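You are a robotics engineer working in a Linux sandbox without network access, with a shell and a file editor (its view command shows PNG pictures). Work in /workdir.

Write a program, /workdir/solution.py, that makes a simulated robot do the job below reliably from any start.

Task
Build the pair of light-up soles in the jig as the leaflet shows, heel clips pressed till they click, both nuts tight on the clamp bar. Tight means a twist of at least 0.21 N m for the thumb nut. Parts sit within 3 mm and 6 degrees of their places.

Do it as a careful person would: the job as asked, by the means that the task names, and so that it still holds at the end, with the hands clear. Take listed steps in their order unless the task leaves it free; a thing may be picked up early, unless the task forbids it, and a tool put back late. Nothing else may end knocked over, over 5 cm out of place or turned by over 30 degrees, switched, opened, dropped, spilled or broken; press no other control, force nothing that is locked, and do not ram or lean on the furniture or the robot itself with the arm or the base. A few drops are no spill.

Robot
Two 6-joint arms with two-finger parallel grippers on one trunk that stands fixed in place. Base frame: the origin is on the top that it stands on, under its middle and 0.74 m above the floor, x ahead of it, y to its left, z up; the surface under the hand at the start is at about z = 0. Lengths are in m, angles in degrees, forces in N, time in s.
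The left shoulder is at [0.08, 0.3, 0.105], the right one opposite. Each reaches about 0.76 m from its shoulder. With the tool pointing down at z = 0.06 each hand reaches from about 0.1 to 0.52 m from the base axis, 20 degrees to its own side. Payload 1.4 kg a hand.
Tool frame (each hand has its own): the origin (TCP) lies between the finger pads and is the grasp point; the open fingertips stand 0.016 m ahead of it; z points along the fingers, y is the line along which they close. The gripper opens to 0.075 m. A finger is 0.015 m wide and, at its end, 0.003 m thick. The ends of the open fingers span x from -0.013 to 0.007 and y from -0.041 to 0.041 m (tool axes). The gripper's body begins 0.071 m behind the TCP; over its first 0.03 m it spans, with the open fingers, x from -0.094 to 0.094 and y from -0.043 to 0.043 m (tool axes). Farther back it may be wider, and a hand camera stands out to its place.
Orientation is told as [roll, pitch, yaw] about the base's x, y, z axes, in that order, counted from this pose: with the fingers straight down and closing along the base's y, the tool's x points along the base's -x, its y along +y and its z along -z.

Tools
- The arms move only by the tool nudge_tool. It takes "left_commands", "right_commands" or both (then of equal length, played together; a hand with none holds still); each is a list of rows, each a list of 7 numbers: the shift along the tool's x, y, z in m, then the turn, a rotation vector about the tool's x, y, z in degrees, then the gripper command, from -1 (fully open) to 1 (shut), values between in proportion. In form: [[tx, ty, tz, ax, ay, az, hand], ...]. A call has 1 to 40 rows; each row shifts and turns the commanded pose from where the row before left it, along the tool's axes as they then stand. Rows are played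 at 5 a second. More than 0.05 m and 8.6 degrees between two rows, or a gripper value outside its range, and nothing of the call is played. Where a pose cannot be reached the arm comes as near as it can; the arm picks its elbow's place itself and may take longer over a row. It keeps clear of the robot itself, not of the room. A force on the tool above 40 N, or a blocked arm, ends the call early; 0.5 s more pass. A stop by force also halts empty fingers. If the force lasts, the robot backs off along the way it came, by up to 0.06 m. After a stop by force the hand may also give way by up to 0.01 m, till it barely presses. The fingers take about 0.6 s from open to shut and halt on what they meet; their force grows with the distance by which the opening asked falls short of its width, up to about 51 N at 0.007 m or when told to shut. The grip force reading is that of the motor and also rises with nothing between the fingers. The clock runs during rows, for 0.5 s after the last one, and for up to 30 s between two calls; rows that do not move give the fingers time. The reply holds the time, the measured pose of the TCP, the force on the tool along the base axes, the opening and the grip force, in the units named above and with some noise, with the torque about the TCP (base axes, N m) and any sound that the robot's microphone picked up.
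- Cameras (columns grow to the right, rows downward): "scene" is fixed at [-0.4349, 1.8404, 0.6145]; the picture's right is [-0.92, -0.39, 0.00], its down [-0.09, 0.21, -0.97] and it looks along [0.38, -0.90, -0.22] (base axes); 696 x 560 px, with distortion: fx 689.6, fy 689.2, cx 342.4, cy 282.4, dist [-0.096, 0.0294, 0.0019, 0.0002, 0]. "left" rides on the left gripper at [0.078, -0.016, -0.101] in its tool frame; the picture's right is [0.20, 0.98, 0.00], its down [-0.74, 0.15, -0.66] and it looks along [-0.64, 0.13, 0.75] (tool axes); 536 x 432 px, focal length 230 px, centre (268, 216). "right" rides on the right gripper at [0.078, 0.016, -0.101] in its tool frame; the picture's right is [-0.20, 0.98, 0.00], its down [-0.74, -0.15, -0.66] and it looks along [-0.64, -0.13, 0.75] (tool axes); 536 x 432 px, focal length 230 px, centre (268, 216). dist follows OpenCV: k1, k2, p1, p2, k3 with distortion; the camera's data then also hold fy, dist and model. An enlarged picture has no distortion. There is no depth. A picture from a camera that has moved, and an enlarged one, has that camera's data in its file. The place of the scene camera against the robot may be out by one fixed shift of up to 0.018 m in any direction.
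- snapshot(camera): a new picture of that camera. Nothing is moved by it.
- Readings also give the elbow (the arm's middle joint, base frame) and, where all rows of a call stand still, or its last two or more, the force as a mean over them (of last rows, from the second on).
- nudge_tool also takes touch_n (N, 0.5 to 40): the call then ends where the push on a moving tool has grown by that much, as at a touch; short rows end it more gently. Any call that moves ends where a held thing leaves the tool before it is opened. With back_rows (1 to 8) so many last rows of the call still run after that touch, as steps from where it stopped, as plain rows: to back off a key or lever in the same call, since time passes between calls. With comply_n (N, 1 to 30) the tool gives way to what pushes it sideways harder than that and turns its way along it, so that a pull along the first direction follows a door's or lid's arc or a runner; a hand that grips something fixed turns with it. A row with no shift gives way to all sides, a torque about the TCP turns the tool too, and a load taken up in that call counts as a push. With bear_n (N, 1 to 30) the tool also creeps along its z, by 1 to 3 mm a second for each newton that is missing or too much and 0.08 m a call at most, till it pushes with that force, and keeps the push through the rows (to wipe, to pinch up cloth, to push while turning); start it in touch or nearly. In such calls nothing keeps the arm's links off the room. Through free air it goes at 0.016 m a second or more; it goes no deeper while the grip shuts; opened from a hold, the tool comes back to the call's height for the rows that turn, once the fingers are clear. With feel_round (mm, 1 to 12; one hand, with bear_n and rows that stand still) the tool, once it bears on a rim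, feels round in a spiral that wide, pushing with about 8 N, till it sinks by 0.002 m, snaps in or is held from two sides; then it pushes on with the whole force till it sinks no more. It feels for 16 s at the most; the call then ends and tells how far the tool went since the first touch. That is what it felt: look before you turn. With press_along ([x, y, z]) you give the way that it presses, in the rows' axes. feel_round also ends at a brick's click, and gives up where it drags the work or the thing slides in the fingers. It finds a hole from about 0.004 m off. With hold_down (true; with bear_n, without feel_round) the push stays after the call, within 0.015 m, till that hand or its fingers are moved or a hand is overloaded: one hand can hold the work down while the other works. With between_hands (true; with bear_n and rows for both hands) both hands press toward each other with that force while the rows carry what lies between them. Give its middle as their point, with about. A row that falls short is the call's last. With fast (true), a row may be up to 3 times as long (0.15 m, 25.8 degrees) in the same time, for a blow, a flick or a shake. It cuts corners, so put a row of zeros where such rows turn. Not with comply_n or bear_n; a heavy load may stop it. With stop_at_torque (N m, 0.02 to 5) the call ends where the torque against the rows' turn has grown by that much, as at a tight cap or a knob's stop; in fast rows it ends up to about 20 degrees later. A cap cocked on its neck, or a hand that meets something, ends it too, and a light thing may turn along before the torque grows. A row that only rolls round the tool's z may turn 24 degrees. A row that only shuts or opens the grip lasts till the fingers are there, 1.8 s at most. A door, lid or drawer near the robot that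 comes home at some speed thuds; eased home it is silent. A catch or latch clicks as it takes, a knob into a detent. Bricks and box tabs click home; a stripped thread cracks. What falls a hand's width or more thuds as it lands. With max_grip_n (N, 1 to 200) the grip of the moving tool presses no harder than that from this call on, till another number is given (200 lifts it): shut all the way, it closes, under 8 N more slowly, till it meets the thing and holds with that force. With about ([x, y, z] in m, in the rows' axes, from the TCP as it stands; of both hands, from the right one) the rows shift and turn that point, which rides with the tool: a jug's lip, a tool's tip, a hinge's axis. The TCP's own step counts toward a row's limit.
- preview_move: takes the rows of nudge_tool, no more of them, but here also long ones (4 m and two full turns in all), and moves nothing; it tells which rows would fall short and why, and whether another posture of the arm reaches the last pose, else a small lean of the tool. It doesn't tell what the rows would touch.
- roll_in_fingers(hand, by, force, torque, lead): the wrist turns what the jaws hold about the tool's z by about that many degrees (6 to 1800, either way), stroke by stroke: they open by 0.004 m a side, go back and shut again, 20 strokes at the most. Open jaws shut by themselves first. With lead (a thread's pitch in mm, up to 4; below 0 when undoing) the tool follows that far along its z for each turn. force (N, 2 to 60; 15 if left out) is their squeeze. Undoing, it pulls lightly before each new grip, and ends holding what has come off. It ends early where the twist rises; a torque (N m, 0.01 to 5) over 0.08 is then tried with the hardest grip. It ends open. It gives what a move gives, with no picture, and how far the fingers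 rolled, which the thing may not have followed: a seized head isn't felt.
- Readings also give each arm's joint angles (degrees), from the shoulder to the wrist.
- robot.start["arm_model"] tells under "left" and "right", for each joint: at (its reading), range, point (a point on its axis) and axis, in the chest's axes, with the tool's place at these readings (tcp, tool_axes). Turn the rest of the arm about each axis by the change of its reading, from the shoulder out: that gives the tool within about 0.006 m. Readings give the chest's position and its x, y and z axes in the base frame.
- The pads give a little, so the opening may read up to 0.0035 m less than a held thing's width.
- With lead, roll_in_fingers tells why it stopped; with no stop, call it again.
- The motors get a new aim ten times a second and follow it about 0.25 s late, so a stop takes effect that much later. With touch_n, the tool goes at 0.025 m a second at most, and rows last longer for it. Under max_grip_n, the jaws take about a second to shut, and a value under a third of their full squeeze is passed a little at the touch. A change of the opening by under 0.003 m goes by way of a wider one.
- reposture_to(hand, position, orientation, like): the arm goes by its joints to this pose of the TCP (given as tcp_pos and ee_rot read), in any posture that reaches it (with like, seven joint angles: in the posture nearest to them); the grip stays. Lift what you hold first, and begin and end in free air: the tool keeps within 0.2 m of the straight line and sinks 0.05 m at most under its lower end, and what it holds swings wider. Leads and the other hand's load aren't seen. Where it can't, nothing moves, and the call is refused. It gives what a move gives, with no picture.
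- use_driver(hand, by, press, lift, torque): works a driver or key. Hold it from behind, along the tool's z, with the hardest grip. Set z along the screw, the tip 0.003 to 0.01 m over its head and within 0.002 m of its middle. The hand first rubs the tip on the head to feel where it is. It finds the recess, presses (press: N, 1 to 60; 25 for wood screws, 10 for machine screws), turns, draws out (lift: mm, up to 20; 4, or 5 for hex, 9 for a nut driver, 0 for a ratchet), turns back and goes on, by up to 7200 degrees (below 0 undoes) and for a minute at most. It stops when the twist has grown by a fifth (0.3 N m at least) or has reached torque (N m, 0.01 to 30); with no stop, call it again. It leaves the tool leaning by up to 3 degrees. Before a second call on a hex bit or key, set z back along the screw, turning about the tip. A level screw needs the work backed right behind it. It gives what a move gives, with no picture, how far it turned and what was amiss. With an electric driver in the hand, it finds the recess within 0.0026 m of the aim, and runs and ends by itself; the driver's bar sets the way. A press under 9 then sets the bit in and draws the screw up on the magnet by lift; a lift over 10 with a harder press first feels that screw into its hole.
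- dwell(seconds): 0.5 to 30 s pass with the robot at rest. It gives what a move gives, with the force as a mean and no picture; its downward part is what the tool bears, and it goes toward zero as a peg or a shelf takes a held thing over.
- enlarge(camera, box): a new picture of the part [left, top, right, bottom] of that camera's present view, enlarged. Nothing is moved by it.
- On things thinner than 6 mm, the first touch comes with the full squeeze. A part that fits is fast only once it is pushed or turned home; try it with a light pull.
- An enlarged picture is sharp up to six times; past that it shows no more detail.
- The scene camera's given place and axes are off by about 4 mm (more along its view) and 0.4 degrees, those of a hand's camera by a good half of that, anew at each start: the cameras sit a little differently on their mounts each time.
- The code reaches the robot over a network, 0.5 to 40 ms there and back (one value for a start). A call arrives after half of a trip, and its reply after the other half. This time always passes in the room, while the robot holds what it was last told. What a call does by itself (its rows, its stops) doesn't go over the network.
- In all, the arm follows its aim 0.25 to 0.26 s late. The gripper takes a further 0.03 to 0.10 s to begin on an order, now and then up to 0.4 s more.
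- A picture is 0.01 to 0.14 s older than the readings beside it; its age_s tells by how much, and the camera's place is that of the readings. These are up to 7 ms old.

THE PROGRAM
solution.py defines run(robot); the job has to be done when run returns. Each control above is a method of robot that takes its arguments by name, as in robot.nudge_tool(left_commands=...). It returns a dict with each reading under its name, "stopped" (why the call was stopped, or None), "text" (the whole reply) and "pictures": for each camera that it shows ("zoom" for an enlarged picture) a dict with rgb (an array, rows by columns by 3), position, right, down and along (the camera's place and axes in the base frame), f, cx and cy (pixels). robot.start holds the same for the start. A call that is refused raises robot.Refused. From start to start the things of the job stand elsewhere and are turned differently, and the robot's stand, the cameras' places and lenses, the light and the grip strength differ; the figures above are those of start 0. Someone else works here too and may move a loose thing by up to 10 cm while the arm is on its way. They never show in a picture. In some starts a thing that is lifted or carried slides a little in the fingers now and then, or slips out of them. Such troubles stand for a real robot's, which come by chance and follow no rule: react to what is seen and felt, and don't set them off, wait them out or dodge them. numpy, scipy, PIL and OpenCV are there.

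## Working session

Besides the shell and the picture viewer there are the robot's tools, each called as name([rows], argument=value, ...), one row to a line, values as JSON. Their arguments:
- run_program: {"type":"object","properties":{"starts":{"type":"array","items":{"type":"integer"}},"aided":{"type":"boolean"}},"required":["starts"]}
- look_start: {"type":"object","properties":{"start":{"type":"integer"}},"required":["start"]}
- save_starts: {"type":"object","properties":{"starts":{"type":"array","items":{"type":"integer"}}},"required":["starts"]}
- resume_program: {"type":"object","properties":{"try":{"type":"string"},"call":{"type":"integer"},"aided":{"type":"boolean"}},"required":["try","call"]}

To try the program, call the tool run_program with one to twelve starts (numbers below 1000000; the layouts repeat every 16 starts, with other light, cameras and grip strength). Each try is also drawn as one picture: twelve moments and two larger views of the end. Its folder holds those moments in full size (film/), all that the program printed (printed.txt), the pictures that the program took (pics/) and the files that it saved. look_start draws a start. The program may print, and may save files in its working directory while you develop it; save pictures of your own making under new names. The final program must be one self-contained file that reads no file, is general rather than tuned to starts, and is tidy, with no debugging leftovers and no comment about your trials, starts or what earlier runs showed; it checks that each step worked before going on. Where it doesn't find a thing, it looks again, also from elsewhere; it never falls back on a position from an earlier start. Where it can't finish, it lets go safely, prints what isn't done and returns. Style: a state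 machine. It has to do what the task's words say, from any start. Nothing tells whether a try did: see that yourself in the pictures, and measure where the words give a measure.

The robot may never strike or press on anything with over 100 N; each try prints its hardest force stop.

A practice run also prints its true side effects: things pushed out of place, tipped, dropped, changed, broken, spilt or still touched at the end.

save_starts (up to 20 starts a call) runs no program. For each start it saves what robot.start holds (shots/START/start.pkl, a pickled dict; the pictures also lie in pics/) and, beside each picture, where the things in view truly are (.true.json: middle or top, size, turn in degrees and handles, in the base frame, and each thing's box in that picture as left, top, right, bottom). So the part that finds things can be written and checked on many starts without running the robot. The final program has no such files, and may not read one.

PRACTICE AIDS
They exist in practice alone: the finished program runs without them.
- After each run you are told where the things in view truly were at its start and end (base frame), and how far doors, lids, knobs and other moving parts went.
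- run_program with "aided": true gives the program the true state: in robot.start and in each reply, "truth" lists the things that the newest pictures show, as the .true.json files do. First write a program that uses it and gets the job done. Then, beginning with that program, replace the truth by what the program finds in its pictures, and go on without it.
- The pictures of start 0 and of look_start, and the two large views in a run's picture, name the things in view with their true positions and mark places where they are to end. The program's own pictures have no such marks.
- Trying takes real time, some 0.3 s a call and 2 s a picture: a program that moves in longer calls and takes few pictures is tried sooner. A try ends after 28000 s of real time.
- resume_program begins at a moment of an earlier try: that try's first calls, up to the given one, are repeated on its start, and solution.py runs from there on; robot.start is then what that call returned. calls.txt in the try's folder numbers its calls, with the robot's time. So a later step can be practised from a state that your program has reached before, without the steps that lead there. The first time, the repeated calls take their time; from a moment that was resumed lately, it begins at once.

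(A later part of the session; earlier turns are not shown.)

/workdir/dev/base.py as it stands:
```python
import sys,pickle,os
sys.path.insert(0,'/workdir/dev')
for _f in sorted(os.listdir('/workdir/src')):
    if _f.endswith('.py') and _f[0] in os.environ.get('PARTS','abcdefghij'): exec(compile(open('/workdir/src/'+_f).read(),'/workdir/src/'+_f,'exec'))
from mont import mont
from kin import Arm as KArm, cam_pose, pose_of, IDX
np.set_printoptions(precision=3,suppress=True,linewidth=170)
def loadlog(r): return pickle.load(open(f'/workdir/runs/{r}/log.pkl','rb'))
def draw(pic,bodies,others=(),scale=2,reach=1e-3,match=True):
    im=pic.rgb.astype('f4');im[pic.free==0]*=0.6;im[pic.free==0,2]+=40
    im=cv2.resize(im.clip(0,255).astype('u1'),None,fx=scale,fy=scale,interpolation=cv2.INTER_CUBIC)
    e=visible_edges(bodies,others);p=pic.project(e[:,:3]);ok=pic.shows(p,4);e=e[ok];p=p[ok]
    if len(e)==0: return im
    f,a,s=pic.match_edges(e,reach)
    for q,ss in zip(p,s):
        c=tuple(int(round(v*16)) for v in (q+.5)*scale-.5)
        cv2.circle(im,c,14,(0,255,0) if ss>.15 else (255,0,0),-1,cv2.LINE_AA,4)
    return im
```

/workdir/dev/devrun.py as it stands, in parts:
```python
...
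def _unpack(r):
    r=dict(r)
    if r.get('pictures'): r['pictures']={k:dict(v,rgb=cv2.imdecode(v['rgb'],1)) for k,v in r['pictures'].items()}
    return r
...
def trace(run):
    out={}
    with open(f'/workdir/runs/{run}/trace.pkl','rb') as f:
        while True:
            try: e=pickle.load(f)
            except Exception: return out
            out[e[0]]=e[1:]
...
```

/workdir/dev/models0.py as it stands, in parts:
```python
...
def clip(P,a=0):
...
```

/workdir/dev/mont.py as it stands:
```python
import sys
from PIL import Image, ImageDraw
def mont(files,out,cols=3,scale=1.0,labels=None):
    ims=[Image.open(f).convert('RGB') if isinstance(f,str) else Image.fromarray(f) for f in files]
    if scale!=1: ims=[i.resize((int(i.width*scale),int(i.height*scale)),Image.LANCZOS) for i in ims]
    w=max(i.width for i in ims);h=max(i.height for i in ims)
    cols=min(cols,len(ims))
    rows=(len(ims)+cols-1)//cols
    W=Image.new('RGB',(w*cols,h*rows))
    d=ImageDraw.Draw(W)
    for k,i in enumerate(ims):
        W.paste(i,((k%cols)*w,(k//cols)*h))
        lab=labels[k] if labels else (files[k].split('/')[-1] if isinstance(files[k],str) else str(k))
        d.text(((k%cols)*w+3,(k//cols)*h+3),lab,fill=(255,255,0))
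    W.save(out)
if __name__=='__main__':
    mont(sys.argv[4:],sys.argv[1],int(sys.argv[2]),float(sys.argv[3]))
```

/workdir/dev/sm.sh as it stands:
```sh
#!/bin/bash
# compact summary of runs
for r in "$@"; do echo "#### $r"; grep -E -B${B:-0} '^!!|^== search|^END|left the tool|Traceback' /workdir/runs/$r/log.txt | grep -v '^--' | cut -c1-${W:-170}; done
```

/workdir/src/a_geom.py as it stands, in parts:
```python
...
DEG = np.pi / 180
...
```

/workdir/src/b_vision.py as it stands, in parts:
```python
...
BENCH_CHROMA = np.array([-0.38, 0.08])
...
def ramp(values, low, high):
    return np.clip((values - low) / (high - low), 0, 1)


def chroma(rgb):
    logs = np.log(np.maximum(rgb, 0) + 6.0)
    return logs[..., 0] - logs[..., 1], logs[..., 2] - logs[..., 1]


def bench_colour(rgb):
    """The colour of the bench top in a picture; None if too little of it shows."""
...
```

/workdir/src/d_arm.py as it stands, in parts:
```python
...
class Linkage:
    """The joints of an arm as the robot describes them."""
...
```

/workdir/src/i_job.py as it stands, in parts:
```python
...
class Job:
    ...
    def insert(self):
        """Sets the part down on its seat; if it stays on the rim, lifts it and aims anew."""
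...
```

```bash
cd /workdir; B=6 W=220 dev/sm.sh 031_start76 | head -120
```

```text
#### 031_start76
== grip ('outsole', 1) [113] t=195 
   [115] r {'heed': 0} at [ 271.93 -345.82   20.13   -0.02    0.19    4.68] F [-0.8 -0.4  1.7] T 0.0 gap 75.1 
   [115] settled [-0.41  0.52 -0.87 -0.03  0.19 -0.13]
   [117] r {'heed': 0} at [ 273.19 -346.81    3.35   -0.25   -0.25    4.98] F [-0.2 -0.2  0.2] T 0.01 gap 75.1 
   [117] settled [ 0.85 -0.46  0.35 -0.24 -0.26  0.16]
   [118] r {'max_grip_n': 200} at [ 272.46 -344.48    3.2     0.34   -0.18    4.97] F [-0.3  0.   2.1] T 0.04 gap 1.7 
!! grip: the fingers missed the outsole
== recover ('outsole', 1) [118] t=203 
== choose ('outsole', 1) [120] t=207 
== approach ('outsole', 1) [120] t=207 right final thing [ 290.37 -345.89    0.      0.      0.      4.81] grasp [-18.     1.06   3.     0.     0.     0.  ] gap 75.0
   [123] spot n=10 sup 0.04 seen 885 step [ 1.61  4.41 -0.06 -0.01 -0.07 -1.77] 
== search ('outsole', 1) [123] t=209 
   [149] settled [-0.07 -0.34 -0.18 -0.1   0.06  0.12]
   [151] r {'heed': 0} at [ 228.22 -362.76    4.81   -0.     -0.11   -0.12] F [-0.3 -0.1 -0.3] T -0.02 gap 20.9 
   [151] settled [-0.07  0.29 -0.69 -0.   -0.11 -0.38]
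   [152] r {'max_grip_n': 200} at [ 227.75 -362.66    4.85    0.2    -0.1    -0.13] F [0.8 0.5 0.2] T 0.0 gap 1.3 
== ferry ('outsole', 1) [153] t=235 
   INJ ('outsole', 1) row 6 at [ 272.63 -299.23   85.67    0.13    0.18   24.75] gap 0.0
!! ferry: injected drop ('outsole', 1)
== recover ('outsole', 1) [155] t=238 
== choose ('outsole', 1) [157] t=242 
== search ('outsole', 1) [157] t=242 
   [268] r {'heed': 0} at [267.78  91.53  12.03   0.09  -0.02 -14.71] F [-0.2  0.1 -0.2] T -0.02 gap 75.1 
   [269] r {'heed': 0} at [267.    91.55  10.13   0.08  -0.03 -14.71] F [-0.6 -0.7 -0.2] T 0.0 gap 75.1 
   [269] settled [-0.64  0.33  0.13  0.08 -0.04  0.05]
   [270] r {'max_grip_n': 200} at [267.32  91.87   8.95  -0.22   0.06 -15.02] F [-0.2  0.2  0.1] T 0.0 gap 59.1 
== fit ('midsole', 1) [271] t=390 
   INJ ('midsole', 1) row 10 at [287.1  -88.7   65.04   0.24  -0.12  -2.35] gap 0.0
!! fit: injected drop ('midsole', 1)
== recover ('midsole', 1) [273] t=395 
== choose ('midsole', 1) [275] t=399 
== search ('midsole', 1) [275] t=399 
   [323] settled [-0.38 -0.24 -1.29 -0.09  0.01 -0.24]
   [325] r {'heed': 0} at [ 188.12 -459.05   10.16   -0.      0.09   -6.42] F [0.1 0.1 0.3] T 0.03 gap 74.9 
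   [325] settled [-0.65  0.69  0.16  0.    0.09 -0.03]
   [326] r {'max_grip_n': 200} at [ 188.72 -459.28   10.22   -0.1    -0.     -6.42] F [ 0.2 -1.1  0.5] T -0.03 gap 58.8 
== fit ('midsole', -1) [327] t=487 
   INJ ('midsole', -1) row 10 at [ 314.95 -287.78   87.21    0.18   -0.07   -1.43] gap 0.0
!! fit: injected drop ('midsole', -1)
== recover ('midsole', -1) [329] t=491 
== choose ('midsole', -1) [331] t=496 
== search ('midsole', -1) [331] t=496 
   [412] settled [-6.63  4.07 -0.82  1.24  1.63 -0.07]
   [413] r {'max_grip_n': 200} at [ 496.4  -607.87    6.26   -6.76  -15.06  -48.91] F [-1.9  2.1 -0.1] T -0.02 gap 31.0 stops so far: 1, the hardest at 40 N
   [414] r {} at [ 492.3  -603.55   23.97   -7.    -15.2   -48.74] F [ 2.8 -2.8  0.4] T 0.0 gap 31.0 stops so far: 1, the hardest at 40 N
== ferry ('light module', -1) [414] t=641 
   [416] r {} at [ 507.94 -516.45  100.23   -5.83  -19.71  -34.43] F [-0.8 -0.3 -0.9] T 0.02 gap 0.2 stops so far: 1, the hardest at 40 N
   INJ ('light module', -1) row 5 at [ 507.48 -516.09   93.91   -3.81   -2.22   55.28] gap 0.2
!! ferry: injected drop ('light module', -1)
== recover ('light module', -1) [416] t=645 
   [417] r {} at [ 508.48 -516.77  101.01   -5.85  -19.81  -34.43] F [ 1.4 -0.5  0.8] T 0.03 gap 49.6 stops so far: 1, the hardest at 40 N
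   [418] r {} at [ 500.14 -512.69  137.6    -6.    -20.93  -34.39] F [-1.8  0.7 -1.5] T 0.02 gap 49.6 stops so far: 1, the hardest at 40 N
== choose ('light module', -1) [418] t=649 
== search ('light module', -1) [418] t=649 
   [429] r {'heed': 0} at [ 504.86 -612.2     4.13   -5.74  -19.38  -32.58] F [ 1.6 -1.8  0.4] T 0.0 gap 49.5 stops so far: 1, the hardest at 40 N
   [430] r {'heed': 0} at [ 503.85 -612.5     2.68   -5.59  -19.21  -32.57] F [ 1.6 -0.9  0.4] T 0.02 gap 49.5 stops so far: 1, the hardest at 40 N
   [431] r {'heed': 0} at [ 505.6  -613.03    9.53   -5.85  -19.97  -32.59] F [ 0.7 -0.5 -0.7] T 0.03 gap 49.5 stops so far: 1, the hardest at 40 N
   [432] r {'heed': 0} at [ 504.08 -613.54    7.36   -5.8   -19.78  -32.59] F [ 0.7 -0.1  0.5] T -0.01 gap 49.5 stops so far: 1, the hardest at 40 N
   [433] r {'heed': 0} at [ 505.03 -614.39    9.24   -5.8   -19.78  -32.59] F [ 0.7 -0.3  0.2] T -0.02 gap 49.5 stops so far: 1, the hardest at 40 N
   [433] settled [ 0.79 -1.54  3.74 -0.14 -0.3   0.  ]
!! grip: the fingers did not get down beside the light module
   [578] settled [ 0.63 -0.92  0.46  0.1  -0.05 -0.02]
   [579] l {'max_grip_n': 200} at [411.18 100.62   5.06   0.03   0.23  16.87] F [-0.3  0.3 -0.8] T -0.03 gap 17.2 stops so far: 1, the hardest at 40 N
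   [580] l {} at [409.57 101.51  17.14   0.32   0.79  16.87] F [-0.2  0.1 -0.7] T 0.02 gap 17.2 stops so far: 1, the hardest at 40 N
== ferry ('arch shank', 1) [580] t=916 
   [582] l {} at [384.08  81.87  49.54   0.59   0.83  20.98] F [-0.1 -0.1 -0.5] T -0.05 gap 0.1 stops so far: 1, the hardest at 40 N
   INJ ('arch shank', 1) row 1 at [384.64  82.15  44.47   0.57   0.6   20.9 ] gap 0.1
!! ferry: injected drop ('arch shank', 1)
== recover ('arch shank', 1) [582] t=919 
   [583] l {} at [383.43  82.03  49.86   0.44   0.59  21.08] F [-0.3 -0.3 -0.7] T 0.03 gap 36.0 stops so far: 1, the hardest at 40 N
   [584] l {} at [384.03  82.76  76.87  -0.64  -0.47  21.16] F [ 0.3 -0.2 -1. ] T 0.03 gap 36.0 stops so far: 1, the hardest at 40 N
== choose ('arch shank', 1) [584] t=923 
== search ('arch shank', 1) [584] t=923 
   [657] settled [-0.05  0.13  0.97 -0.12 -0.17  0.01]
   [658] l {'max_grip_n': 200} at [523.6  225.1   11.89  -0.4  -12.27  -2.7 ] F [ 0.8  1.6 -0.1] T 0.02 gap 1.9 stops so far: 1, the hardest at 40 N
   [659] l {} at [518.09 225.3   22.72  -0.33 -11.58  -2.79] F [ 0.  -0.6 -0.8] T -0.01 gap 1.9 stops so far: 1, the hardest at 40 N
== ferry ('heel clip', 1) [659] t=1042 
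   [661] l {} at [488.06 189.53  62.55  -0.97 -11.14 -10.18] F [-1.   0.4 -0.3] T -0.03 gap 0.0 stops so far: 1, the hardest at 40 N
   INJ ('heel clip', 1) row 2 at [502.87 217.85  50.55   1.59  -0.25 163.51] gap 0.0
!! ferry: injected drop ('heel clip', 1)
== recover ('heel clip', 1) [661] t=1044 
   [662] l {} at [488.42 189.18  61.66  -0.78 -11.35 -10.16] F [ 0.5 -0.8  0.4] T -0.01 gap 20.9 stops so far: 1, the hardest at 40 N
   [663] l {} at [483.41 190.12  92.56  -0.89 -11.54 -10.17] F [-0.1  0.3  0.3] T -0.01 gap 20.9 stops so far: 1, the hardest at 40 N
== choose ('heel clip', 1) [663] t=1048 
== search ('heel clip', 1) [663] t=1048 
   [726] settled [-0.35  0.06 -0.8   0.   -0.03  0.03]
   [727] r {'max_grip_n': 200} at [ 380.73 -609.65    6.48    0.18    0.09    0.79] F [-0.9  0.7 -0.3] T 0.01 gap 65.2 stops so far: 1, the hardest at 40 N
   [728] r {} rel [ 119.99 -414.36  -10.95   -0.09   -0.12    0.66] F [ 2.5 -2.8 -0.1] T -0.01 gap 65.2 stops so far: 1, the hardest at 40 N
== fit ('heel clip', -1) [728] t=1157 
   [730] r {} rel [  49.27 -213.75   21.68   -0.62   -1.3     0.28] F [-0.5 -0.6 -0.6] T 0.01 gap 0.0 stops so far: 1, the hardest at 40 N
   INJ ('heel clip', -1) row 10 at [ 298.63 -409.61   50.12   -0.71   -1.29    0.68] gap 0.0
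!! fit: injected drop ('heel clip', -1)
== recover ('heel clip', -1) [730] t=1162 
   [731] r {} at [ 310.27 -409.57   57.17   -0.41   -1.29    0.61] F [0.5 0.4 0.3] T 0.03 gap 74.5 stops so far: 1, the hardest at 40 N
   [732] r {} at [ 309.56 -409.6    85.62   -0.42   -1.19    0.61] F [ 1.9 -0.9 -0.1] T -0.01 gap 74.5 stops so far: 1, the hardest at 40 N
== choose ('heel clip', -1) [732] t=1166 
== search ('heel clip', -1) [732] t=1166 
   [790] r {'bear_n': 2} at [299.37  70.14   0.73   0.07   0.07   0.41] F [2.8 0.4 3. ] T -0.01 gap 68.3 stops so far: 1, the hardest at 40 N
   [791] r {'max_grip_n': 200} at [299.11  70.49   0.89  -0.01  -0.13   0.72] F [1.4 0.6 2.7] T -0.01 gap 49.6 stops so far: 1, the hardest at 40 N
   [792] r {} rel [  1.74 154.86 -22.7   -0.11   0.18   1.07] F [-1. -1. -1.] T 0.02 gap 49.6 stops so far: 1, the hardest at 40 N
== fit ('insole', 1) [792] t=1255 
   [794] r {} rel [  1.68 154.77  39.35   2.44  -1.64   1.17] F [1.  0.3 0.1] T -0.01 gap 0.2 stops so far: 1, the hardest at 40 N
   INJ ('insole', 1) row 1 at [316.24  68.94  74.05   2.23  -1.57   0.52] gap 0.2
!! fit: injected drop ('insole', 1)
== recover ('insole', 1) [794] t=1257 
   [795] r {} at [298.28  69.83  75.27   2.23  -1.79   0.91] F [1.  0.9 0.4] T -0.01 gap 67.9 stops so far: 1, the hardest at 40 N
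   [796] r {} at [298.17  68.41 103.4    3.49  -2.67   0.84] F [-1.2 -1.   0.1] T -0.03 gap 67.9 stops so far: 1, the hardest at 40 N
== choose ('insole', 1) [796] t=1261 
== search ('insole', 1) [796] t=1261 
   [856] settled [-0.07  0.73 -0.48  0.17  0.11  0.26]
   [857] r {'max_grip_n': 200} at [ 463.32 -203.06    1.85    0.37    0.27   79.43] F [-0.7 -0.4  0.6] T 0.03 gap 27.7 stops so far: 1, the hardest at 40 N
   [858] r {} rel [  -6.91 -125.    -28.54    0.83    0.26  -11.24] F [-1.5 -0.2 -2.4] T 0.02 gap 27.7 stops so far: 1, the hardest at 40 N
== fit ('clamp bar', 0) [858] t=1367 
   [860] r {} rel [  1.66 -22.27  45.31   0.4    0.07  -2.14] F [ 1.2  1.3 -1.1] T 0.01 gap 0.0 stops so far: 1, the hardest at 40 N
   INJ ('clamp bar', 0) row 5 at [ 369.49 -139.03   86.06    0.11    0.3    88.36] gap 0.0
!! fit: injected drop ('clamp bar', 0)
== recover ('clamp bar', 0) [860] t=1370 
   [861] r {} at [ 367.25 -196.47   88.8     0.48    0.45   88.42] F [-1.5 -0.5 -1.5] T 0.02 gap 45.8 stops so far: 1, the hardest at 40 N
   [862] r {} at [ 366.63 -196.95  118.11    0.48    0.45   88.42] F [-0.4 -0.9 -0.6] T -0.01 gap 45.8 stops so far: 1, the hardest at 40 N
```

```bash
cd /workdir; for r in 031_start78 031_start79; do echo "### $r"; grep -nE "^== (search|approach)|^!!|INJ|spot" runs/$r/log.txt | awk '/arch shank/{p=1} p' | cut -c1-200 | head -40; done; cat dev/v_tr.py
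```

```text
### 031_start78
406:== approach ('arch shank', 1) [512] t=870 left [268.  36. 165.] thing [420.34  99.37   0.     0.     0.   162.21] grasp [  0.    0.    5.5   0.    0.  180. ] gap 35.9
407:   [516] spot n=1 sup 1.00 seen 130 step [-1.1   0.93 -0.09 -0.33 -0.47  0.13] 
416:== approach ('arch shank', 1) [527] t=903 right final thing [268.43  35.07   0.     0.     0.   164.76] grasp [0.  0.  5.5 0.  0.  0. ] gap 35.9
417:   [532] spot n=1 sup 0.94 seen 141 step [ 0.39 -0.71  0.65 -0.07  0.11 -0.23] 
423:   INJ ('arch shank', 1) row 16 at [234.82 -95.05  65.73  -0.08   0.85  97.79] gap 0.0
424:!! fit: injected drop ('arch shank', 1)
427:== search ('arch shank', 1) [540] t=935 
429:== approach ('arch shank', 1) [606] t=1025 right [284.  36.   0.] thing [ 483.37 -268.38   36.11    0.32   -0.23   21.99] grasp [  0.     0.     6.59  -8.38 -47.5  -18.81] gap 40.9
430:   [609] spot n=17 sup 0.73 seen 142 step [-1.4  -0.3  -0.46 -2.07 -3.91 -0.5 ] 
431:== search ('arch shank', 1) [609] t=1054 
433:== approach ('arch shank', 1) [611] t=1059 right [268.  36. 165.] thing [ 489.07 -334.25   35.46    0.01   -0.16  157.79] grasp [   0.      0.      6.04  -55.04   -9.7  -151.22] gap 40.9
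434:   [614] spot n=17 sup 0.76 seen 141 step [-0.75  0.41  1.34  3.   -3.03 -0.71] 
435:== search ('arch shank', 1) [614] t=1065 
437:== approach ('arch shank', 1) [620] t=1074 right [268.  36. -15.] thing [ 480.89 -262.63   37.68   -0.14   -0.7     1.84] grasp [  0.    0.    5.5   0.  -20.    0. ] gap 35.9
438:   [623] spot n=17 sup 0.79 seen 141 step [-2.18 -0.05  2.97 -0.96 -9.93  0.38] 
445:!! grip: the fingers missed the arch shank
448:== approach ('arch shank', 1) [630] t=1093 right [268.  36.  15.] thing [ 476.98 -262.06   40.7    -1.15   -9.34    0.8 ] grasp [  0.     0.     5.5   -1.05 -11.97  -9.96] gap 38.0
449:   [633] spot n=17 sup 0.80 seen 138 step [  1.92  -0.16  -1.27  -6.07 -11.85  -5.34] 
457:!! grip: the fingers missed the arch shank
460:== approach ('arch shank', 1) [641] t=1110 right [268.  36.  15.] thing [ 479.08 -262.21   39.75   -6.7   -21.27   -4.92] grasp [ 0.    0.    5.5   0.7  -7.98  9.98] gap 38.0
461:   [644] spot n=17 sup 0.85 seen 136 step [-0.28 -0.35  0.88  5.   -1.31  3.61] 
469:!! grip: the fingers missed the arch shank
472:== approach ('arch shank', 1) [652] t=1127 right [268.  36. 165.] thing [ 478.46 -262.43   40.5    -2.48  -22.53   -0.35] grasp [ 0.   0.   5.5  0.  -8.   0. ] gap 35.9
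473:   [655] spot n=17 sup 0.86 seen 138 step [ 0.61 -1.13  0.69 -1.5  -0.27 -0.39] 
480:!! grip: the fingers missed the arch shank
483:== approach ('arch shank', 1) [662] t=1143 right [268.  36. -15.] thing [ 478.75 -263.53   41.42   -3.89  -22.8    -1.03] grasp [  0.     0.     5.5    3.49 -19.8   19.8 ] gap 40.9
484:   [665] spot n=17 sup 0.77 seen 139 step [-0.82 -2.27 -3.42 10.36 -0.79  7.05] 
486:== approach ('arch shank', 1) [665] t=1147 right [268.  36.  15.] thing [ 479.24 -266.03   38.09    4.93  -23.33    8.01] grasp [  0.     0.     5.5   -1.4   -7.92 -19.97] gap 40.9
487:   [668] spot n=17 sup 0.84 seen 138 step [  2.76   3.21   1.13 -10.31  -0.23  -8.15] 
490:!! Not done: left arch shank, right arch shank, left heel clip, right heel clip, left insole, right insole, clamp bar, left thumb nut, right thumb nut
### 031_start79
382:== approach ('arch shank', 1) [491] t=700 left [300.  36. -15.] thing [398.79  93.08   0.     0.     0.    23.96] grasp [0.  0.  5.5 0.  0.  0. ] gap 35.9
383:   [495] spot n=1 sup 0.97 seen 139 step [-0.38  0.01 -0.19  0.1   0.05  0.12] 
392:   INJ ('arch shank', 1) row 1 at [379.56  78.28  43.16   0.51   0.48  16.52] gap 0.0
393:!! ferry: injected drop ('arch shank', 1)
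396:== search ('arch shank', 1) [506] t=731 
398:== approach ('arch shank', 1) [508] t=734 left [300.  36. -15.] thing [393.03  88.75   0.     0.     0.    22.41] grasp [0.  0.  5.5 0.  0.  0. ] gap 35.9
399:   [511] spot n=1 sup 0.99 seen 139 step [1.94 0.68 0.1  0.25 0.01 0.25] 
411:== approach ('arch shank', 1) [525] t=761 right final thing [301.03  36.13   0.     0.     0.   -14.65] grasp [0.  0.  5.5 0.  0.  0. ] gap 35.9
412:   [529] spot n=1 sup 1.00 seen 141 step [-0.92  1.73 -0.24 -0.45  0.39 -0.41] 
445:== approach ('arch shank', -1) [554] t=804 right final thing [ 421.29 -463.28    0.      0.      0.    166.15] grasp [  0.    0.    5.5   0.    0.  180. ] gap 35.9
446:   [557] spot n=1 sup 0.96 seen 139 step [-0.67  2.17 -0.49  0.03 -0.49 -0.25] 
454:   INJ ('arch shank', -1) row 14 at [ 283.75 -209.87   67.73    0.31   -0.15  179.12] gap 0.0
455:!! fit: injected drop ('arch shank', -1)
458:== search ('arch shank', -1) [567] t=827 
460:== approach ('arch shank', -1) [577] t=843 right [300.  36. -15.] thing [ 536.65 -241.84   17.65    0.02    0.01    2.89] grasp [  0.     0.     6.04   0.   -40.     0.  ] gap 35.9
461:   [580] spot n=16 sup 0.64 seen 142 step [-5.46  0.96  6.19 -1.01 -5.38 -3.6 ] 
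462:== search ('arch shank', -1) [580] t=852 
464:== approach ('arch shank', -1) [648] t=940 right [300.  36.  15.] thing [ 283.43 -209.12   29.58   -0.22   19.18   -0.91] grasp [0.  0.  5.5 0.  0.  0. ] gap 35.9
465:   [651] spot n=10 sup 0.87 seen 142 step [-4.53  0.2   2.26 -3.46  3.26 -1.24] 
471:!! grip: the fingers missed the arch shank
474:== approach ('arch shank', -1) [659] t=971 right [300.  36. -15.] thing [ 279.88 -208.85   33.23   -3.9    22.47   -1.56] grasp [ 0.   0.   5.5  0.   0.  10. ] gap 38.0
475:   [662] spot n=10 sup 0.89 seen 142 step [-0.8  -0.48  1.23  1.68  1.24  0.66] 
480:!! grip: the fingers missed the arch shank
483:== approach ('arch shank', -1) [667] t=984 right [300.  36. 165.] thing [ 279.6  -209.22   34.7    -2.09   23.7    -1.28] grasp [  0.    0.    5.5   0.    0.  -10. ] gap 38.0
484:   [670] spot n=10 sup 0.85 seen 141 step [ 1.96 -1.   -1.69 -5.44 -1.48 -3.09] 
496:!! grip: the fingers missed the arch shank
499:== approach ('arch shank', -1) [682] t=1008 right [300.  36. -15.] thing [ 280.73 -210.35   32.33   -8.14   22.18   -3.18] grasp [ 0.   0.   5.5  0.   0.  20. ] gap 40.9
500:   [685] spot n=10 sup 0.85 seen 142 step [-0.57  0.89 -0.11  7.76 -0.66  3.74] 
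509:!! grip: the fingers missed the arch shank
512:== approach ('arch shank', -1) [694] t=1028 right [300.  36.  15.] thing [ 280.31 -209.5    31.97   -0.1    21.12   -1.03] grasp [0.  0.  5.5 0.  0.  0. ] gap 35.9
513:   [697] spot n=10 sup 0.87 seen 142 step [ 0.01 -1.32  1.67 -4.63  1.27 -1.24] 
518:!! grip: the fingers missed the arch shank
521:== approach ('arch shank', -1) [706] t=1041 right [300.  36. -15.] thing [ 280.89 -210.83   33.54   -4.89   22.43   -1.4 ] grasp [ 0.   0.   5.5  0.   0.  30. ] gap 38.4
522:   [709] spot n=10 sup 0.81 seen 141 step [-0.7   3.46  0.16  7.58  0.57  3.36] 
533:!! grip: the fingers missed the arch shank
535:!! Not done: right arch shank, left heel clip, right heel clip, left insole, right insole, clamp bar, left thumb nut, right thumb nut
"""v_tr.py RUN cols scale n n n: pictures of a run's trace"""
import sys;sys.path.insert(0,'/workdir/dev')
from devrun import *
from devrun import _unpack
tr=trace(sys.argv[1]);ims=[];labs=[]
for n in map(int,sys.argv[4:]):
    for k,p in _unpack(tr[n][2])['pictures'].items(): ims.append(p['rgb']);labs.append(f'{n} {k}')
mont(ims,'/workdir/tmp/a.png',int(sys.argv[2]),float(sys.argv[3]),labs)
```

```bash
cd /workdir; python3 dev/v_tr.py 031_start79 4 0.7 650 651 662 709; cp tmp/a.png tmp/b.png;  python3 dev/v_tr.py 031_start78 4 0.7 622 623 542 544; python3 dev/mont.py tmp/c.png 1 1 tmp/b.png tmp/a.png
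```

```text
(no output)
```

View /workdir/tmp/c.png

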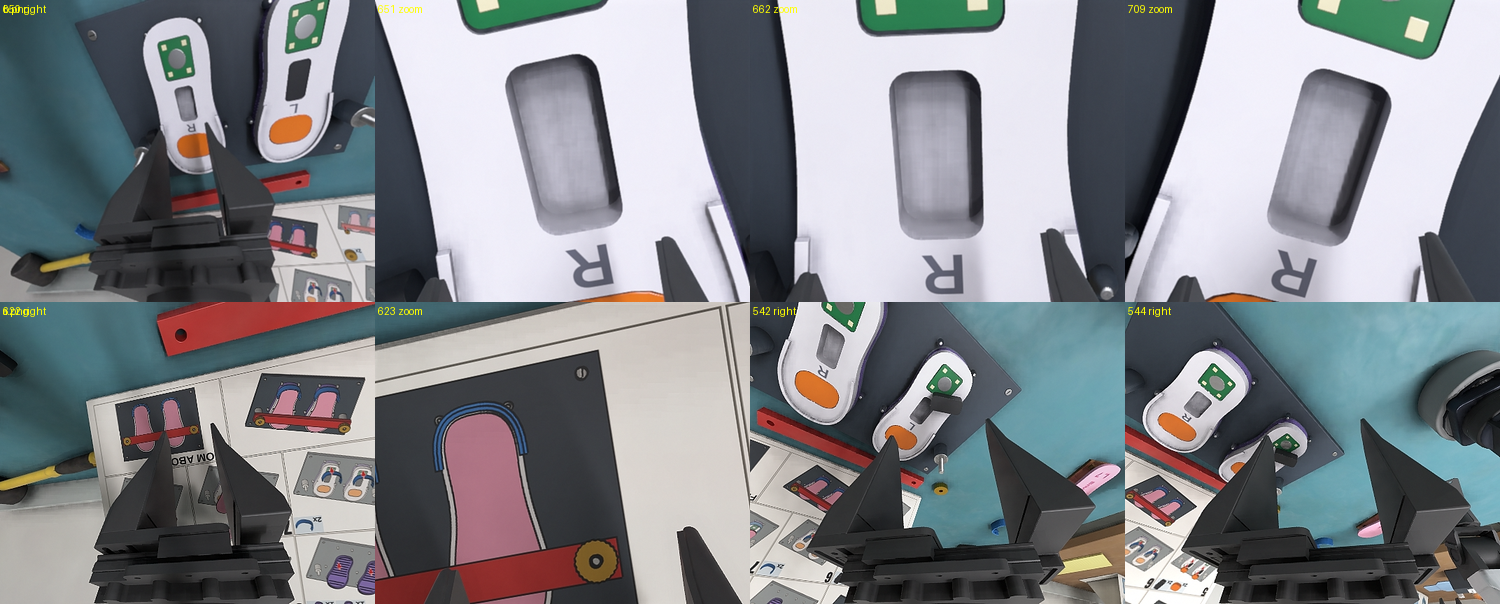

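```bash
cd /workdir; python3 - <<'EOF'
import sys;sys.path.insert(0,'/workdir/dev')
from devrun import *
tr=trace('031_start79')
print([n for n in tr if 560<n<660 and tr[n][0]=='snapshot'])
EOF
python3 dev/v_tr.py 031_start79 3 1 569 571 573 575 577 562
```

```text
[569, 571, 573, 575, 577, 579, 582, 584, 586, 588, 590, 592, 594, 596, 598, 600, 602, 604, 606, 608, 610, 612, 614, 616, 618, 620, 622, 624, 626, 628, 630, 632, 634, 636, 638, 640, 642, 644, 646, 648, 650]
```

View /workdir/tmp/a.png

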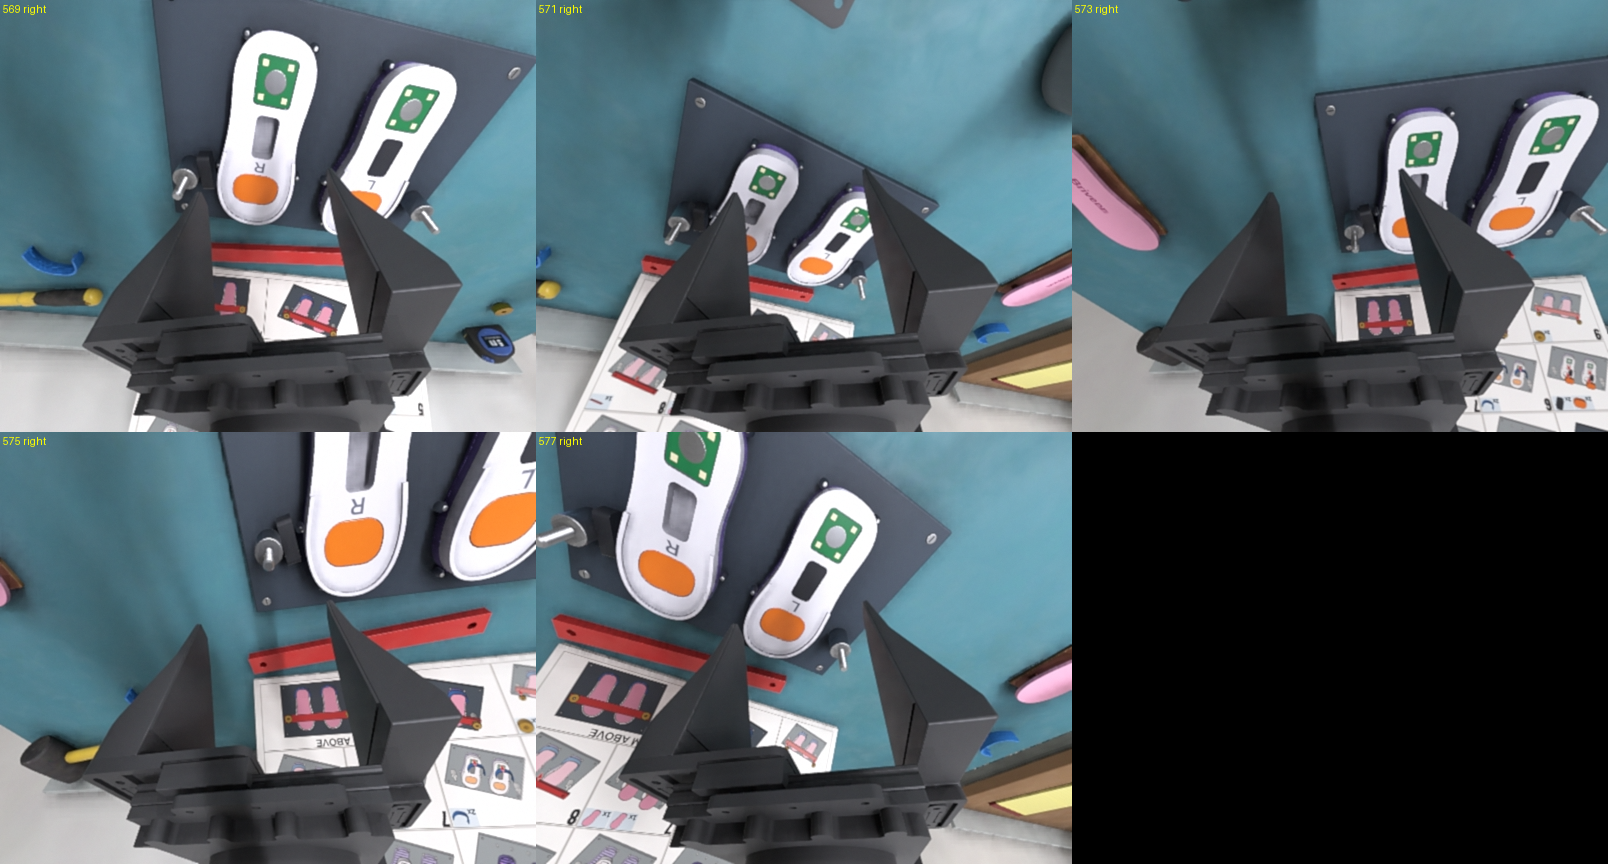

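```bash
cd /workdir; for f in runs/0[12]*/log.txt runs/03*/log.txt; do awk -v F=$(basename $(dirname $f)) '/^== /{st=$2" "$3" "$4" "$5} /^!!.*left the tool/{s=1; row=$0; sub(/.*row /,"",row); sub(/ .*/,"",row); what=st} s&&/^== approach/{t=$0; sub(/.*thing /,"",t); sub(/grasp.*/,"",t); print F, what, "row",row, t; s=0} s&&/Not done|^END/{print F, what, "LOST"; s=0}' $f; done | cut -c1-150; ls runs | wc -l
```

```text
024_start43 fit ('insole', 1) [711] LOST
024_start54 fit ('outsole', 1) [119] row 10 [199.93  54.6    0.     0.     0.   -10.2 ] 
027_start56 fit ('outsole', 1) [157] row 1 [ 234.38 -669.48    0.      0.      0.     15.51] 
027_start57 fit ('insole', 1) [914] row 8 [270.81  71.96   0.     0.     0.   -11.17] 
027_start59 fit ('outsole', 1) [120] row 1 [222.43 100.08   0.     0.     0.    -4.16] 
027_start61 fit ('clamp bar', 0) row 2 [ 420.05 -216.9     0.      0.      0.     88.64] 
027_start62 fit ('thumb nut', 1) row 1 [394.    38.3    0.     0.     0.    -0.03] 
027_start62 fit ('thumb nut', 1) row 11 [378.13  19.02   0.     0.     0.     0.35] 
030_start68 ferry ('arch shank', 1) row 2 [255.75  34.78   0.     0.     0.     0.03] 
030_start69 fit ('outsole', 1) [118] row 18 [312.32 247.5   24.08   1.26  -6.63  -5.44] 
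030_start69 ferry ('insole', -1) [579] LOST
030_start72 fit ('outsole', 1) [155] row 13 [ 359.77 -571.13    3.95    6.82   -1.35 -118.23] 
031_start79 ferry ('gel pad', 1) row 27 [298.67  52.39   0.     0.     0.   103.74] 
85
```

```bash
cd /workdir; grep -n -m1 -B22 -A8 "stops so far" runs/031_start76/log.txt | cut -c1-330
```

```text
232-   [390] load n=1 sup 1.00 seen 97 step [ 0.08  0.   -0.13  0.03 -0.08 -0.11] 
233-   [390] gauge jig z1.5 sup 0.98 seen 2426 step [ 0.22 -0.21 -0.27 -0.04  0.02 -0.02]
234-   [390] gauge midsole z0.4 sup 1.00 seen 407 step [-0.03  0.04  0.17  0.01 -0.04  0.05]
235-        -> rel [ 0.87 -0.03 18.03  0.34 -0.17 -0.09]
236-== insert ('light module', 1) [390] t=605 
237-   [391] r {'heed': 0} rel [ 0.26 -0.33 14.46  0.23 -0.09 -0.1 ] F [ 0.4 -0.2  0.3] T -0.01 gap 26.8 
238-   [391] settled [ 0.25 -0.33  0.46  0.24 -0.09 -0.1 ]
239-   [392] r {'bear_n': 4} rel [ 0.81  0.04  7.16  0.24 -0.19 -0.09] F [0.1 1.9 4.5] T -0.02 gap 26.8 
240-== let_go ('light module', 1) [392] t=608 
241-   [393] r {'bear_n': 7} rel [ 0.7   0.18  7.06  0.34 -0.18 -0.09] F [0.9 1.1 6.5] T 0.01 gap 26.8 
242-== check ('light module', 1) [396] t=613 
243-   [398] gauge jig z1.5 sup 0.90 seen 2715 step [-0.24 -0.26  0.72 -0.12  0.01  0.07]
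244-   [398] gauge midsole z0.4 sup 0.99 seen 648 step [ 0.06  0.28  0.16 -0.01  0.01 -0.85]
245-   [398] gauge light module z4 sup 0.94 seen 127 step [-0.37  0.16  0.47  0.12 -0.34 -0.27]
246-   [398] gauge light module z0.4 sup 0.95 seen 129 step [-0.25  0.11  0.15  0.   -0.03 -0.29]
247-== choose ('light module', -1) [398] t=613 
248-== approach ('light module', -1) [398] t=613 right [316.  52. 180.] thing [ 493.43 -603.97    0.      0.      0.     39.71] grasp [  0.     0.     5.5  -12.56 -12.56 -89.36] gap 49.8
249-   [401] spot n=1 sup 1.00 seen 169 step [-0.15 -4.11 -1.57  0.31  0.13  1.2 ] 
250-== grip ('light module', -1) [401] t=621 
251-   [403] r {'heed': 0} at [ 490.89 -602.     17.56   -6.95  -14.15  -48.81] F [-0.5  0.2  0. ] T 0.0 gap 49.7 
252-   [404] r {'heed': 0} at [ 492.78 -602.96   23.23   -6.96  -15.    -48.84] F [ 0.2 -0.7  0.1] T -0.02 gap 49.7 
253-   [404] settled [ 0.12  0.2   0.42 -0.08  0.04 -0.02]
254:   [406] r {'heed': 0} at [ 487.91 -600.72    3.54   -6.47  -12.71  -49.04] F [ 0.2  0.3 -1.5] T -0.02 gap 49.7 stopped in row 3 (right hand): the force on the tool passed its limit at 40 N (the readings are from after the stop); the commanded pose is now the measured onestops so far: 1, the hardest at 40 N stopped in row 3 
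255-   [407] r {'heed': 0} at [ 499.43 -608.27   17.74   -7.17  -16.73  -48.82] F [-3.1  2.5 -1.6] T 0.01 gap 49.7 stops so far: 1, the hardest at 40 N
256-   [408] r {'heed': 0} at [ 493.8  -606.05    7.78   -6.72  -14.65  -48.94] F [-0.6 -0.1  0.8] T 0.0 gap 49.7 stops so far: 1, the hardest at 40 N
257-   [409] r {'heed': 0} at [ 495.34 -607.19    7.25   -6.89  -15.02  -48.65] F [-2.2  1.7 -1.4] T -0.03 gap 49.7 stops so far: 1, the hardest at 40 N
258-   [410] r {'heed': 0} at [ 497.13 -607.86    3.65   -7.    -15.3   -48.64] F [ 3.2 -1.9  2.9] T 0.03 gap 49.7 stops so far: 1, the hardest at 40 N
259-   [411] r {'heed': 0} at [ 492.37 -604.41    4.33   -6.56  -13.96  -48.87] F [-3.7  2.1 -0.1] T -0.02 gap 49.7 stops so far: 1, the hardest at 40 N
260-   [412] r {'heed': 0} at [ 489.27 -602.85    4.68   -6.41  -12.94  -48.92] F [-1.6  2.1  0.8] T 0.02 gap 49.7 stops so far: 1, the hardest at 40 N
261-   [412] settled [-6.63  4.07 -0.82  1.24  1.63 -0.07]
262-   [413] r {'max_grip_n': 200} at [ 496.4  -607.87    6.26   -6.76  -15.06  -48.91] F [-1.9  2.1 -0.1] T -0.02 gap 31.0 stops so far: 1, the hardest at 40 N
```

```bash
cd /workdir; grep -nE "^== |^!!|INJ|spot" runs/031_start77/log.txt | tail -22 | cut -c1-200; python3 - <<'EOF'
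import sys;sys.path.insert(0,'/workdir/dev')
from devrun import *
tr=trace('031_start77')
print([n for n in tr if 150<n<260 and tr[n][0]=='snapshot'])
EOF
```

```text
1:== survey ('outsole', 1) [0] t=0 
2:== choose ('outsole', 1) [110] t=160 
3:== approach ('outsole', 1) [111] t=160 right final thing [ 259.44 -356.34    0.      0.      0.      4.31] grasp [-18.     1.06   3.     0.     0.     0.  ] gap 75.0
4:   [114] spot n=1 sup 1.00 seen 885 step [ 0.54  1.25 -0.27  0.2   0.15  0.19] 
5:== grip ('outsole', 1) [114] t=193 
9:== fit ('outsole', 1) [118] t=199 
10:   INJ ('outsole', 1) row 8 at [ 304.98 -191.94   88.09   -0.19    0.02    1.82] gap 0.2
11:!! fit: injected drop ('outsole', 1)
12:== recover ('outsole', 1) [120] t=203 
13:== choose ('outsole', 1) [122] t=207 
14:== search ('outsole', 1) [122] t=207 
15:!! search: the outsole is nowhere to be seen
16:== recover ('outsole', 1) [249] t=429 
17:== choose ('outsole', 1) [249] t=429 
18:== search ('outsole', 1) [249] t=429 
19:!! search: the outsole is nowhere to be seen
20:== give_up ('outsole', 1) [377] t=661 
21:!! Not done: left outsole, right outsole, left midsole, right midsole, left light module, right light module, left gel pad, right gel pad, left arch shank, right arch shank, left heel clip, right h
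22:== finish ('outsole', 1) [377] t=661 
[152, 154, 156, 158, 160, 162, 164, 166, 168, 170, 172, 174, 176, 178, 180, 182, 184, 186, 188, 190, 193, 195, 197, 199, 201, 203, 205, 207, 209, 211, 213, 215, 217, 219, 221, 223, 225, 227, 229, 231, 233, 235, 237, 239, 241, 243, 245, 247, 249, 252, 254, 256, 258]
```

```bash
cd /workdir; python3 - <<'EOF'
import sys;sys.path.insert(0,'/workdir/dev')
from devrun import *
tr=trace('031_start76')
for n in range(402,414):
    k,kw,r=tr[n]; print(n,r['right_joint angles'],r['right_tcp_pos'],r['right_ft_force'],np.round(kw['right_commands'],4)[:,:3].tolist() if n in(405,406) else '')
print(tr[0][2]['arm_model']['right']['range'])
h=Linkage(tr[0][2],'right');print(h.links,abs(h.links),np.angle(h.links)/DEG)
EOF
python3 dev/v_tr.py 031_start77 3 1 124 126 128 130 132 134
```

```text
402 [-34.6, 62.8, 0.0, 25.3, 70.7, 96.6, 9.1] [0.5004, -0.6191, 0.054] [-1.8, 2.1, -0.4] 
403 [-34.6, 64.0, 0.0, 25.8, 71.4, 96.5, 9.1] [0.4961, -0.6153, 0.0404] [-0.5, 0.2, 0.0] 
404 [-34.6, 63.8, 0.0, 24.9, 71.7, 96.3, 9.1] [0.4978, -0.6161, 0.0462] [0.2, -0.7, 0.1] 
405 [-34.8, 65.1, 0.0, 26.8, 68.7, 96.3, 9.0] [0.5008, -0.6203, 0.0269] [-0.9, 0.5, 0.8] [[0.0001, -0.0, 0.0036], [0.0001, -0.0, 0.0036], [0.0001, -0.0, 0.0036], [0.0001, -0.0, 0.0036], [0.0001, -0.0, 0.0036], [0.0, 0.0, -0.0]]
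406 [-34.8, 64.9, 0.0, 27.2, 70.7, 96.2, 9.2] [0.4934, -0.6145, 0.0261] [0.2, 0.3, -1.5] [[-0.0027, -0.0008, -0.0107], [0.0, 0.0, 0.0], [0.001, 0.0004, 0.0047], [0.0011, 0.0003, 0.0047], [0.0, -0.0, -0.0]]
407 [-34.7, 63.0, 0.0, 28.0, 67.7, 96.2, 9.0] [0.5042, -0.6214, 0.0412] [-3.1, 2.5, -1.6] 
408 [-34.9, 64.6, 0.0, 26.9, 69.3, 96.0, 9.0] [0.4989, -0.6196, 0.0308] [-0.6, -0.1, 0.8] 
409 [-34.9, 64.6, 0.0, 27.1, 68.7, 96.2, 8.7] [0.5004, -0.6207, 0.0304] [-2.2, 1.7, -1.4] 
410 [-34.8, 64.8, 0.0, 27.6, 67.8, 96.2, 8.7] [0.5022, -0.6214, 0.0269] [3.2, -1.9, 2.9] 
411 [-34.9, 64.6, 0.0, 27.7, 69.2, 96.1, 9.0] [0.4976, -0.6181, 0.0272] [-3.7, 2.1, -0.1] 
412 [-34.9, 65.9, 0.0, 24.9, 71.7, 96.1, 8.9] [0.4946, -0.6166, 0.0273] [-1.6, 2.1, 0.8] 
413 [-34.9, 65.3, 0.0, 25.9, 69.1, 96.1, 8.9] [0.5014, -0.6214, 0.0294] [-1.9, 2.1, -0.1] 
[[-148.0, 173.0], [-88.0, 118.0], [0.0, 0.0], [2.0, 175.0], [-88.0, 88.0], [2.0, 178.0], [-118.0, 118.0]]
[-0.   +0.264j  0.245+0.06j   0.   -0.074j] [0.264 0.252 0.074] [ 90.002  13.745 -89.986]
```

View /workdir/tmp/a.png

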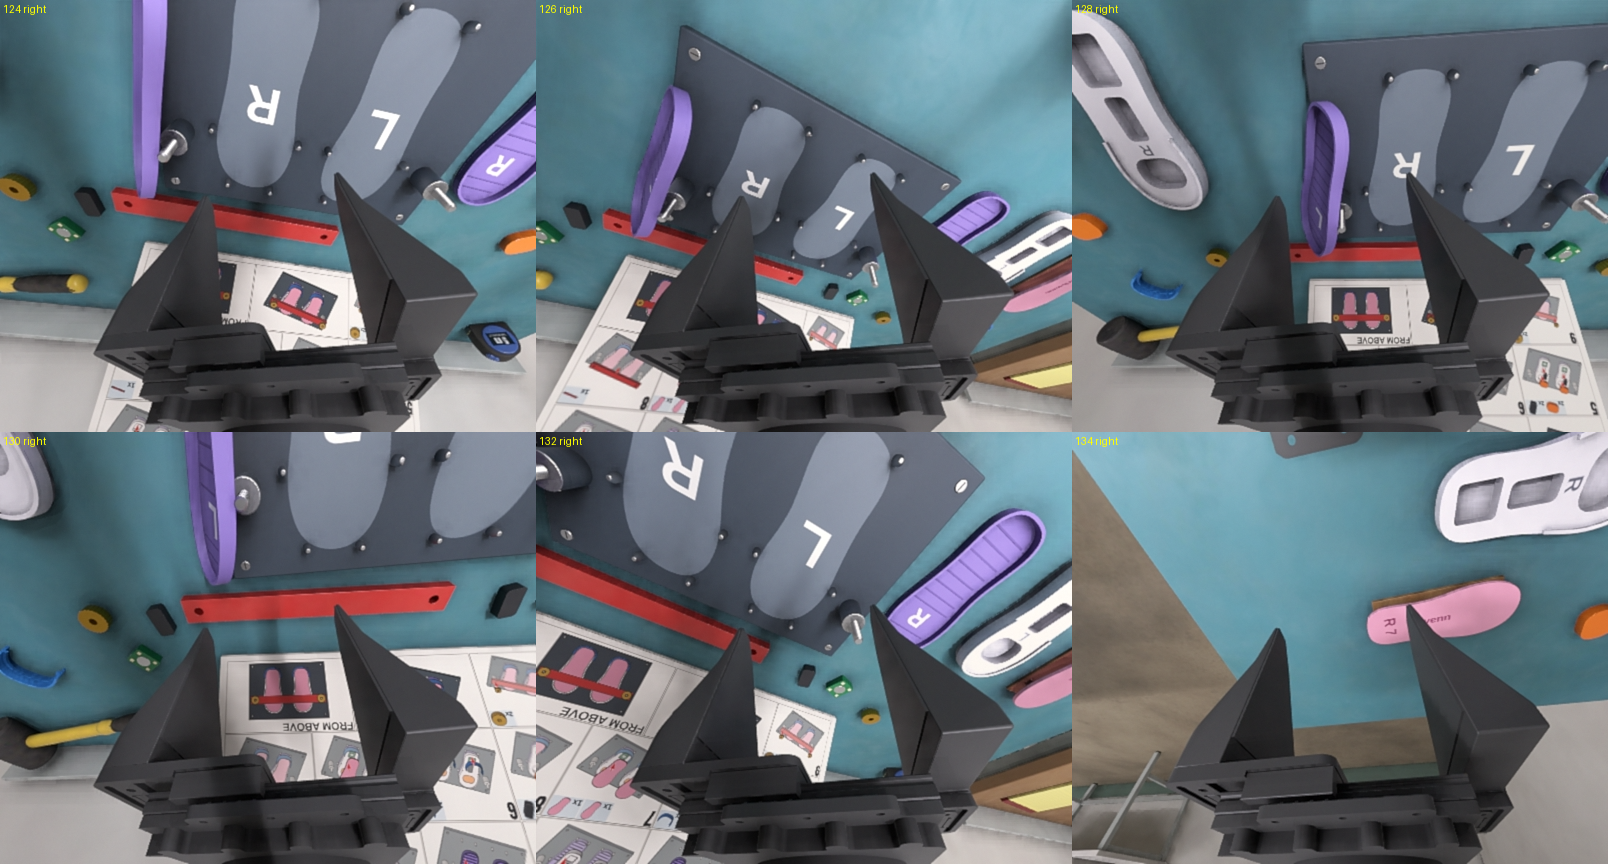

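```bash
cd /workdir; cat > tmp/t9.py <<'EOF'
import sys;sys.path.insert(0,'/workdir/dev')
from devrun import *
from devrun import _unpack
ims=[]
for run,n,box in(('031_start79',569,(150,110,420,260)),('031_start79',575,(230,40,500,190)),('031_start78',542,(150,60,420,210))):
    rgb=list(_unpack(trace(run)[n][2])['pictures'].values())[0]['rgb'];b=bench_colour(rgb);print(b)
    c=cv2.GaussianBlur(rgb.astype('f4'),(0,0),.8)[box[1]:box[3],box[0]:box[2]]
    r,bl=chroma(c);cast=np.array(chroma(b))-BENCH_CHROMA
    light=c[...,1]/b[1];t=(bl-cast[1])-(r-cast[0])
    g=lambda x,lo,hi:np.repeat((ramp(x,lo,hi)*255)[...,None],3,2)
    ims+=[cv2.resize(i.clip(0,255).astype('u1'),None,fx=2,fy=2,interpolation=cv2.INTER_NEAREST) for i in(c*2,g(light,0,1),g(t,-.1,.5))]
mont(ims,'tmp/a.png',3,1,['']*9)
EOF
python3 tmp/t9.py
```

```text
[ 80. 122. 135.]
[ 76. 115. 128.]
[105. 149. 160.]
```

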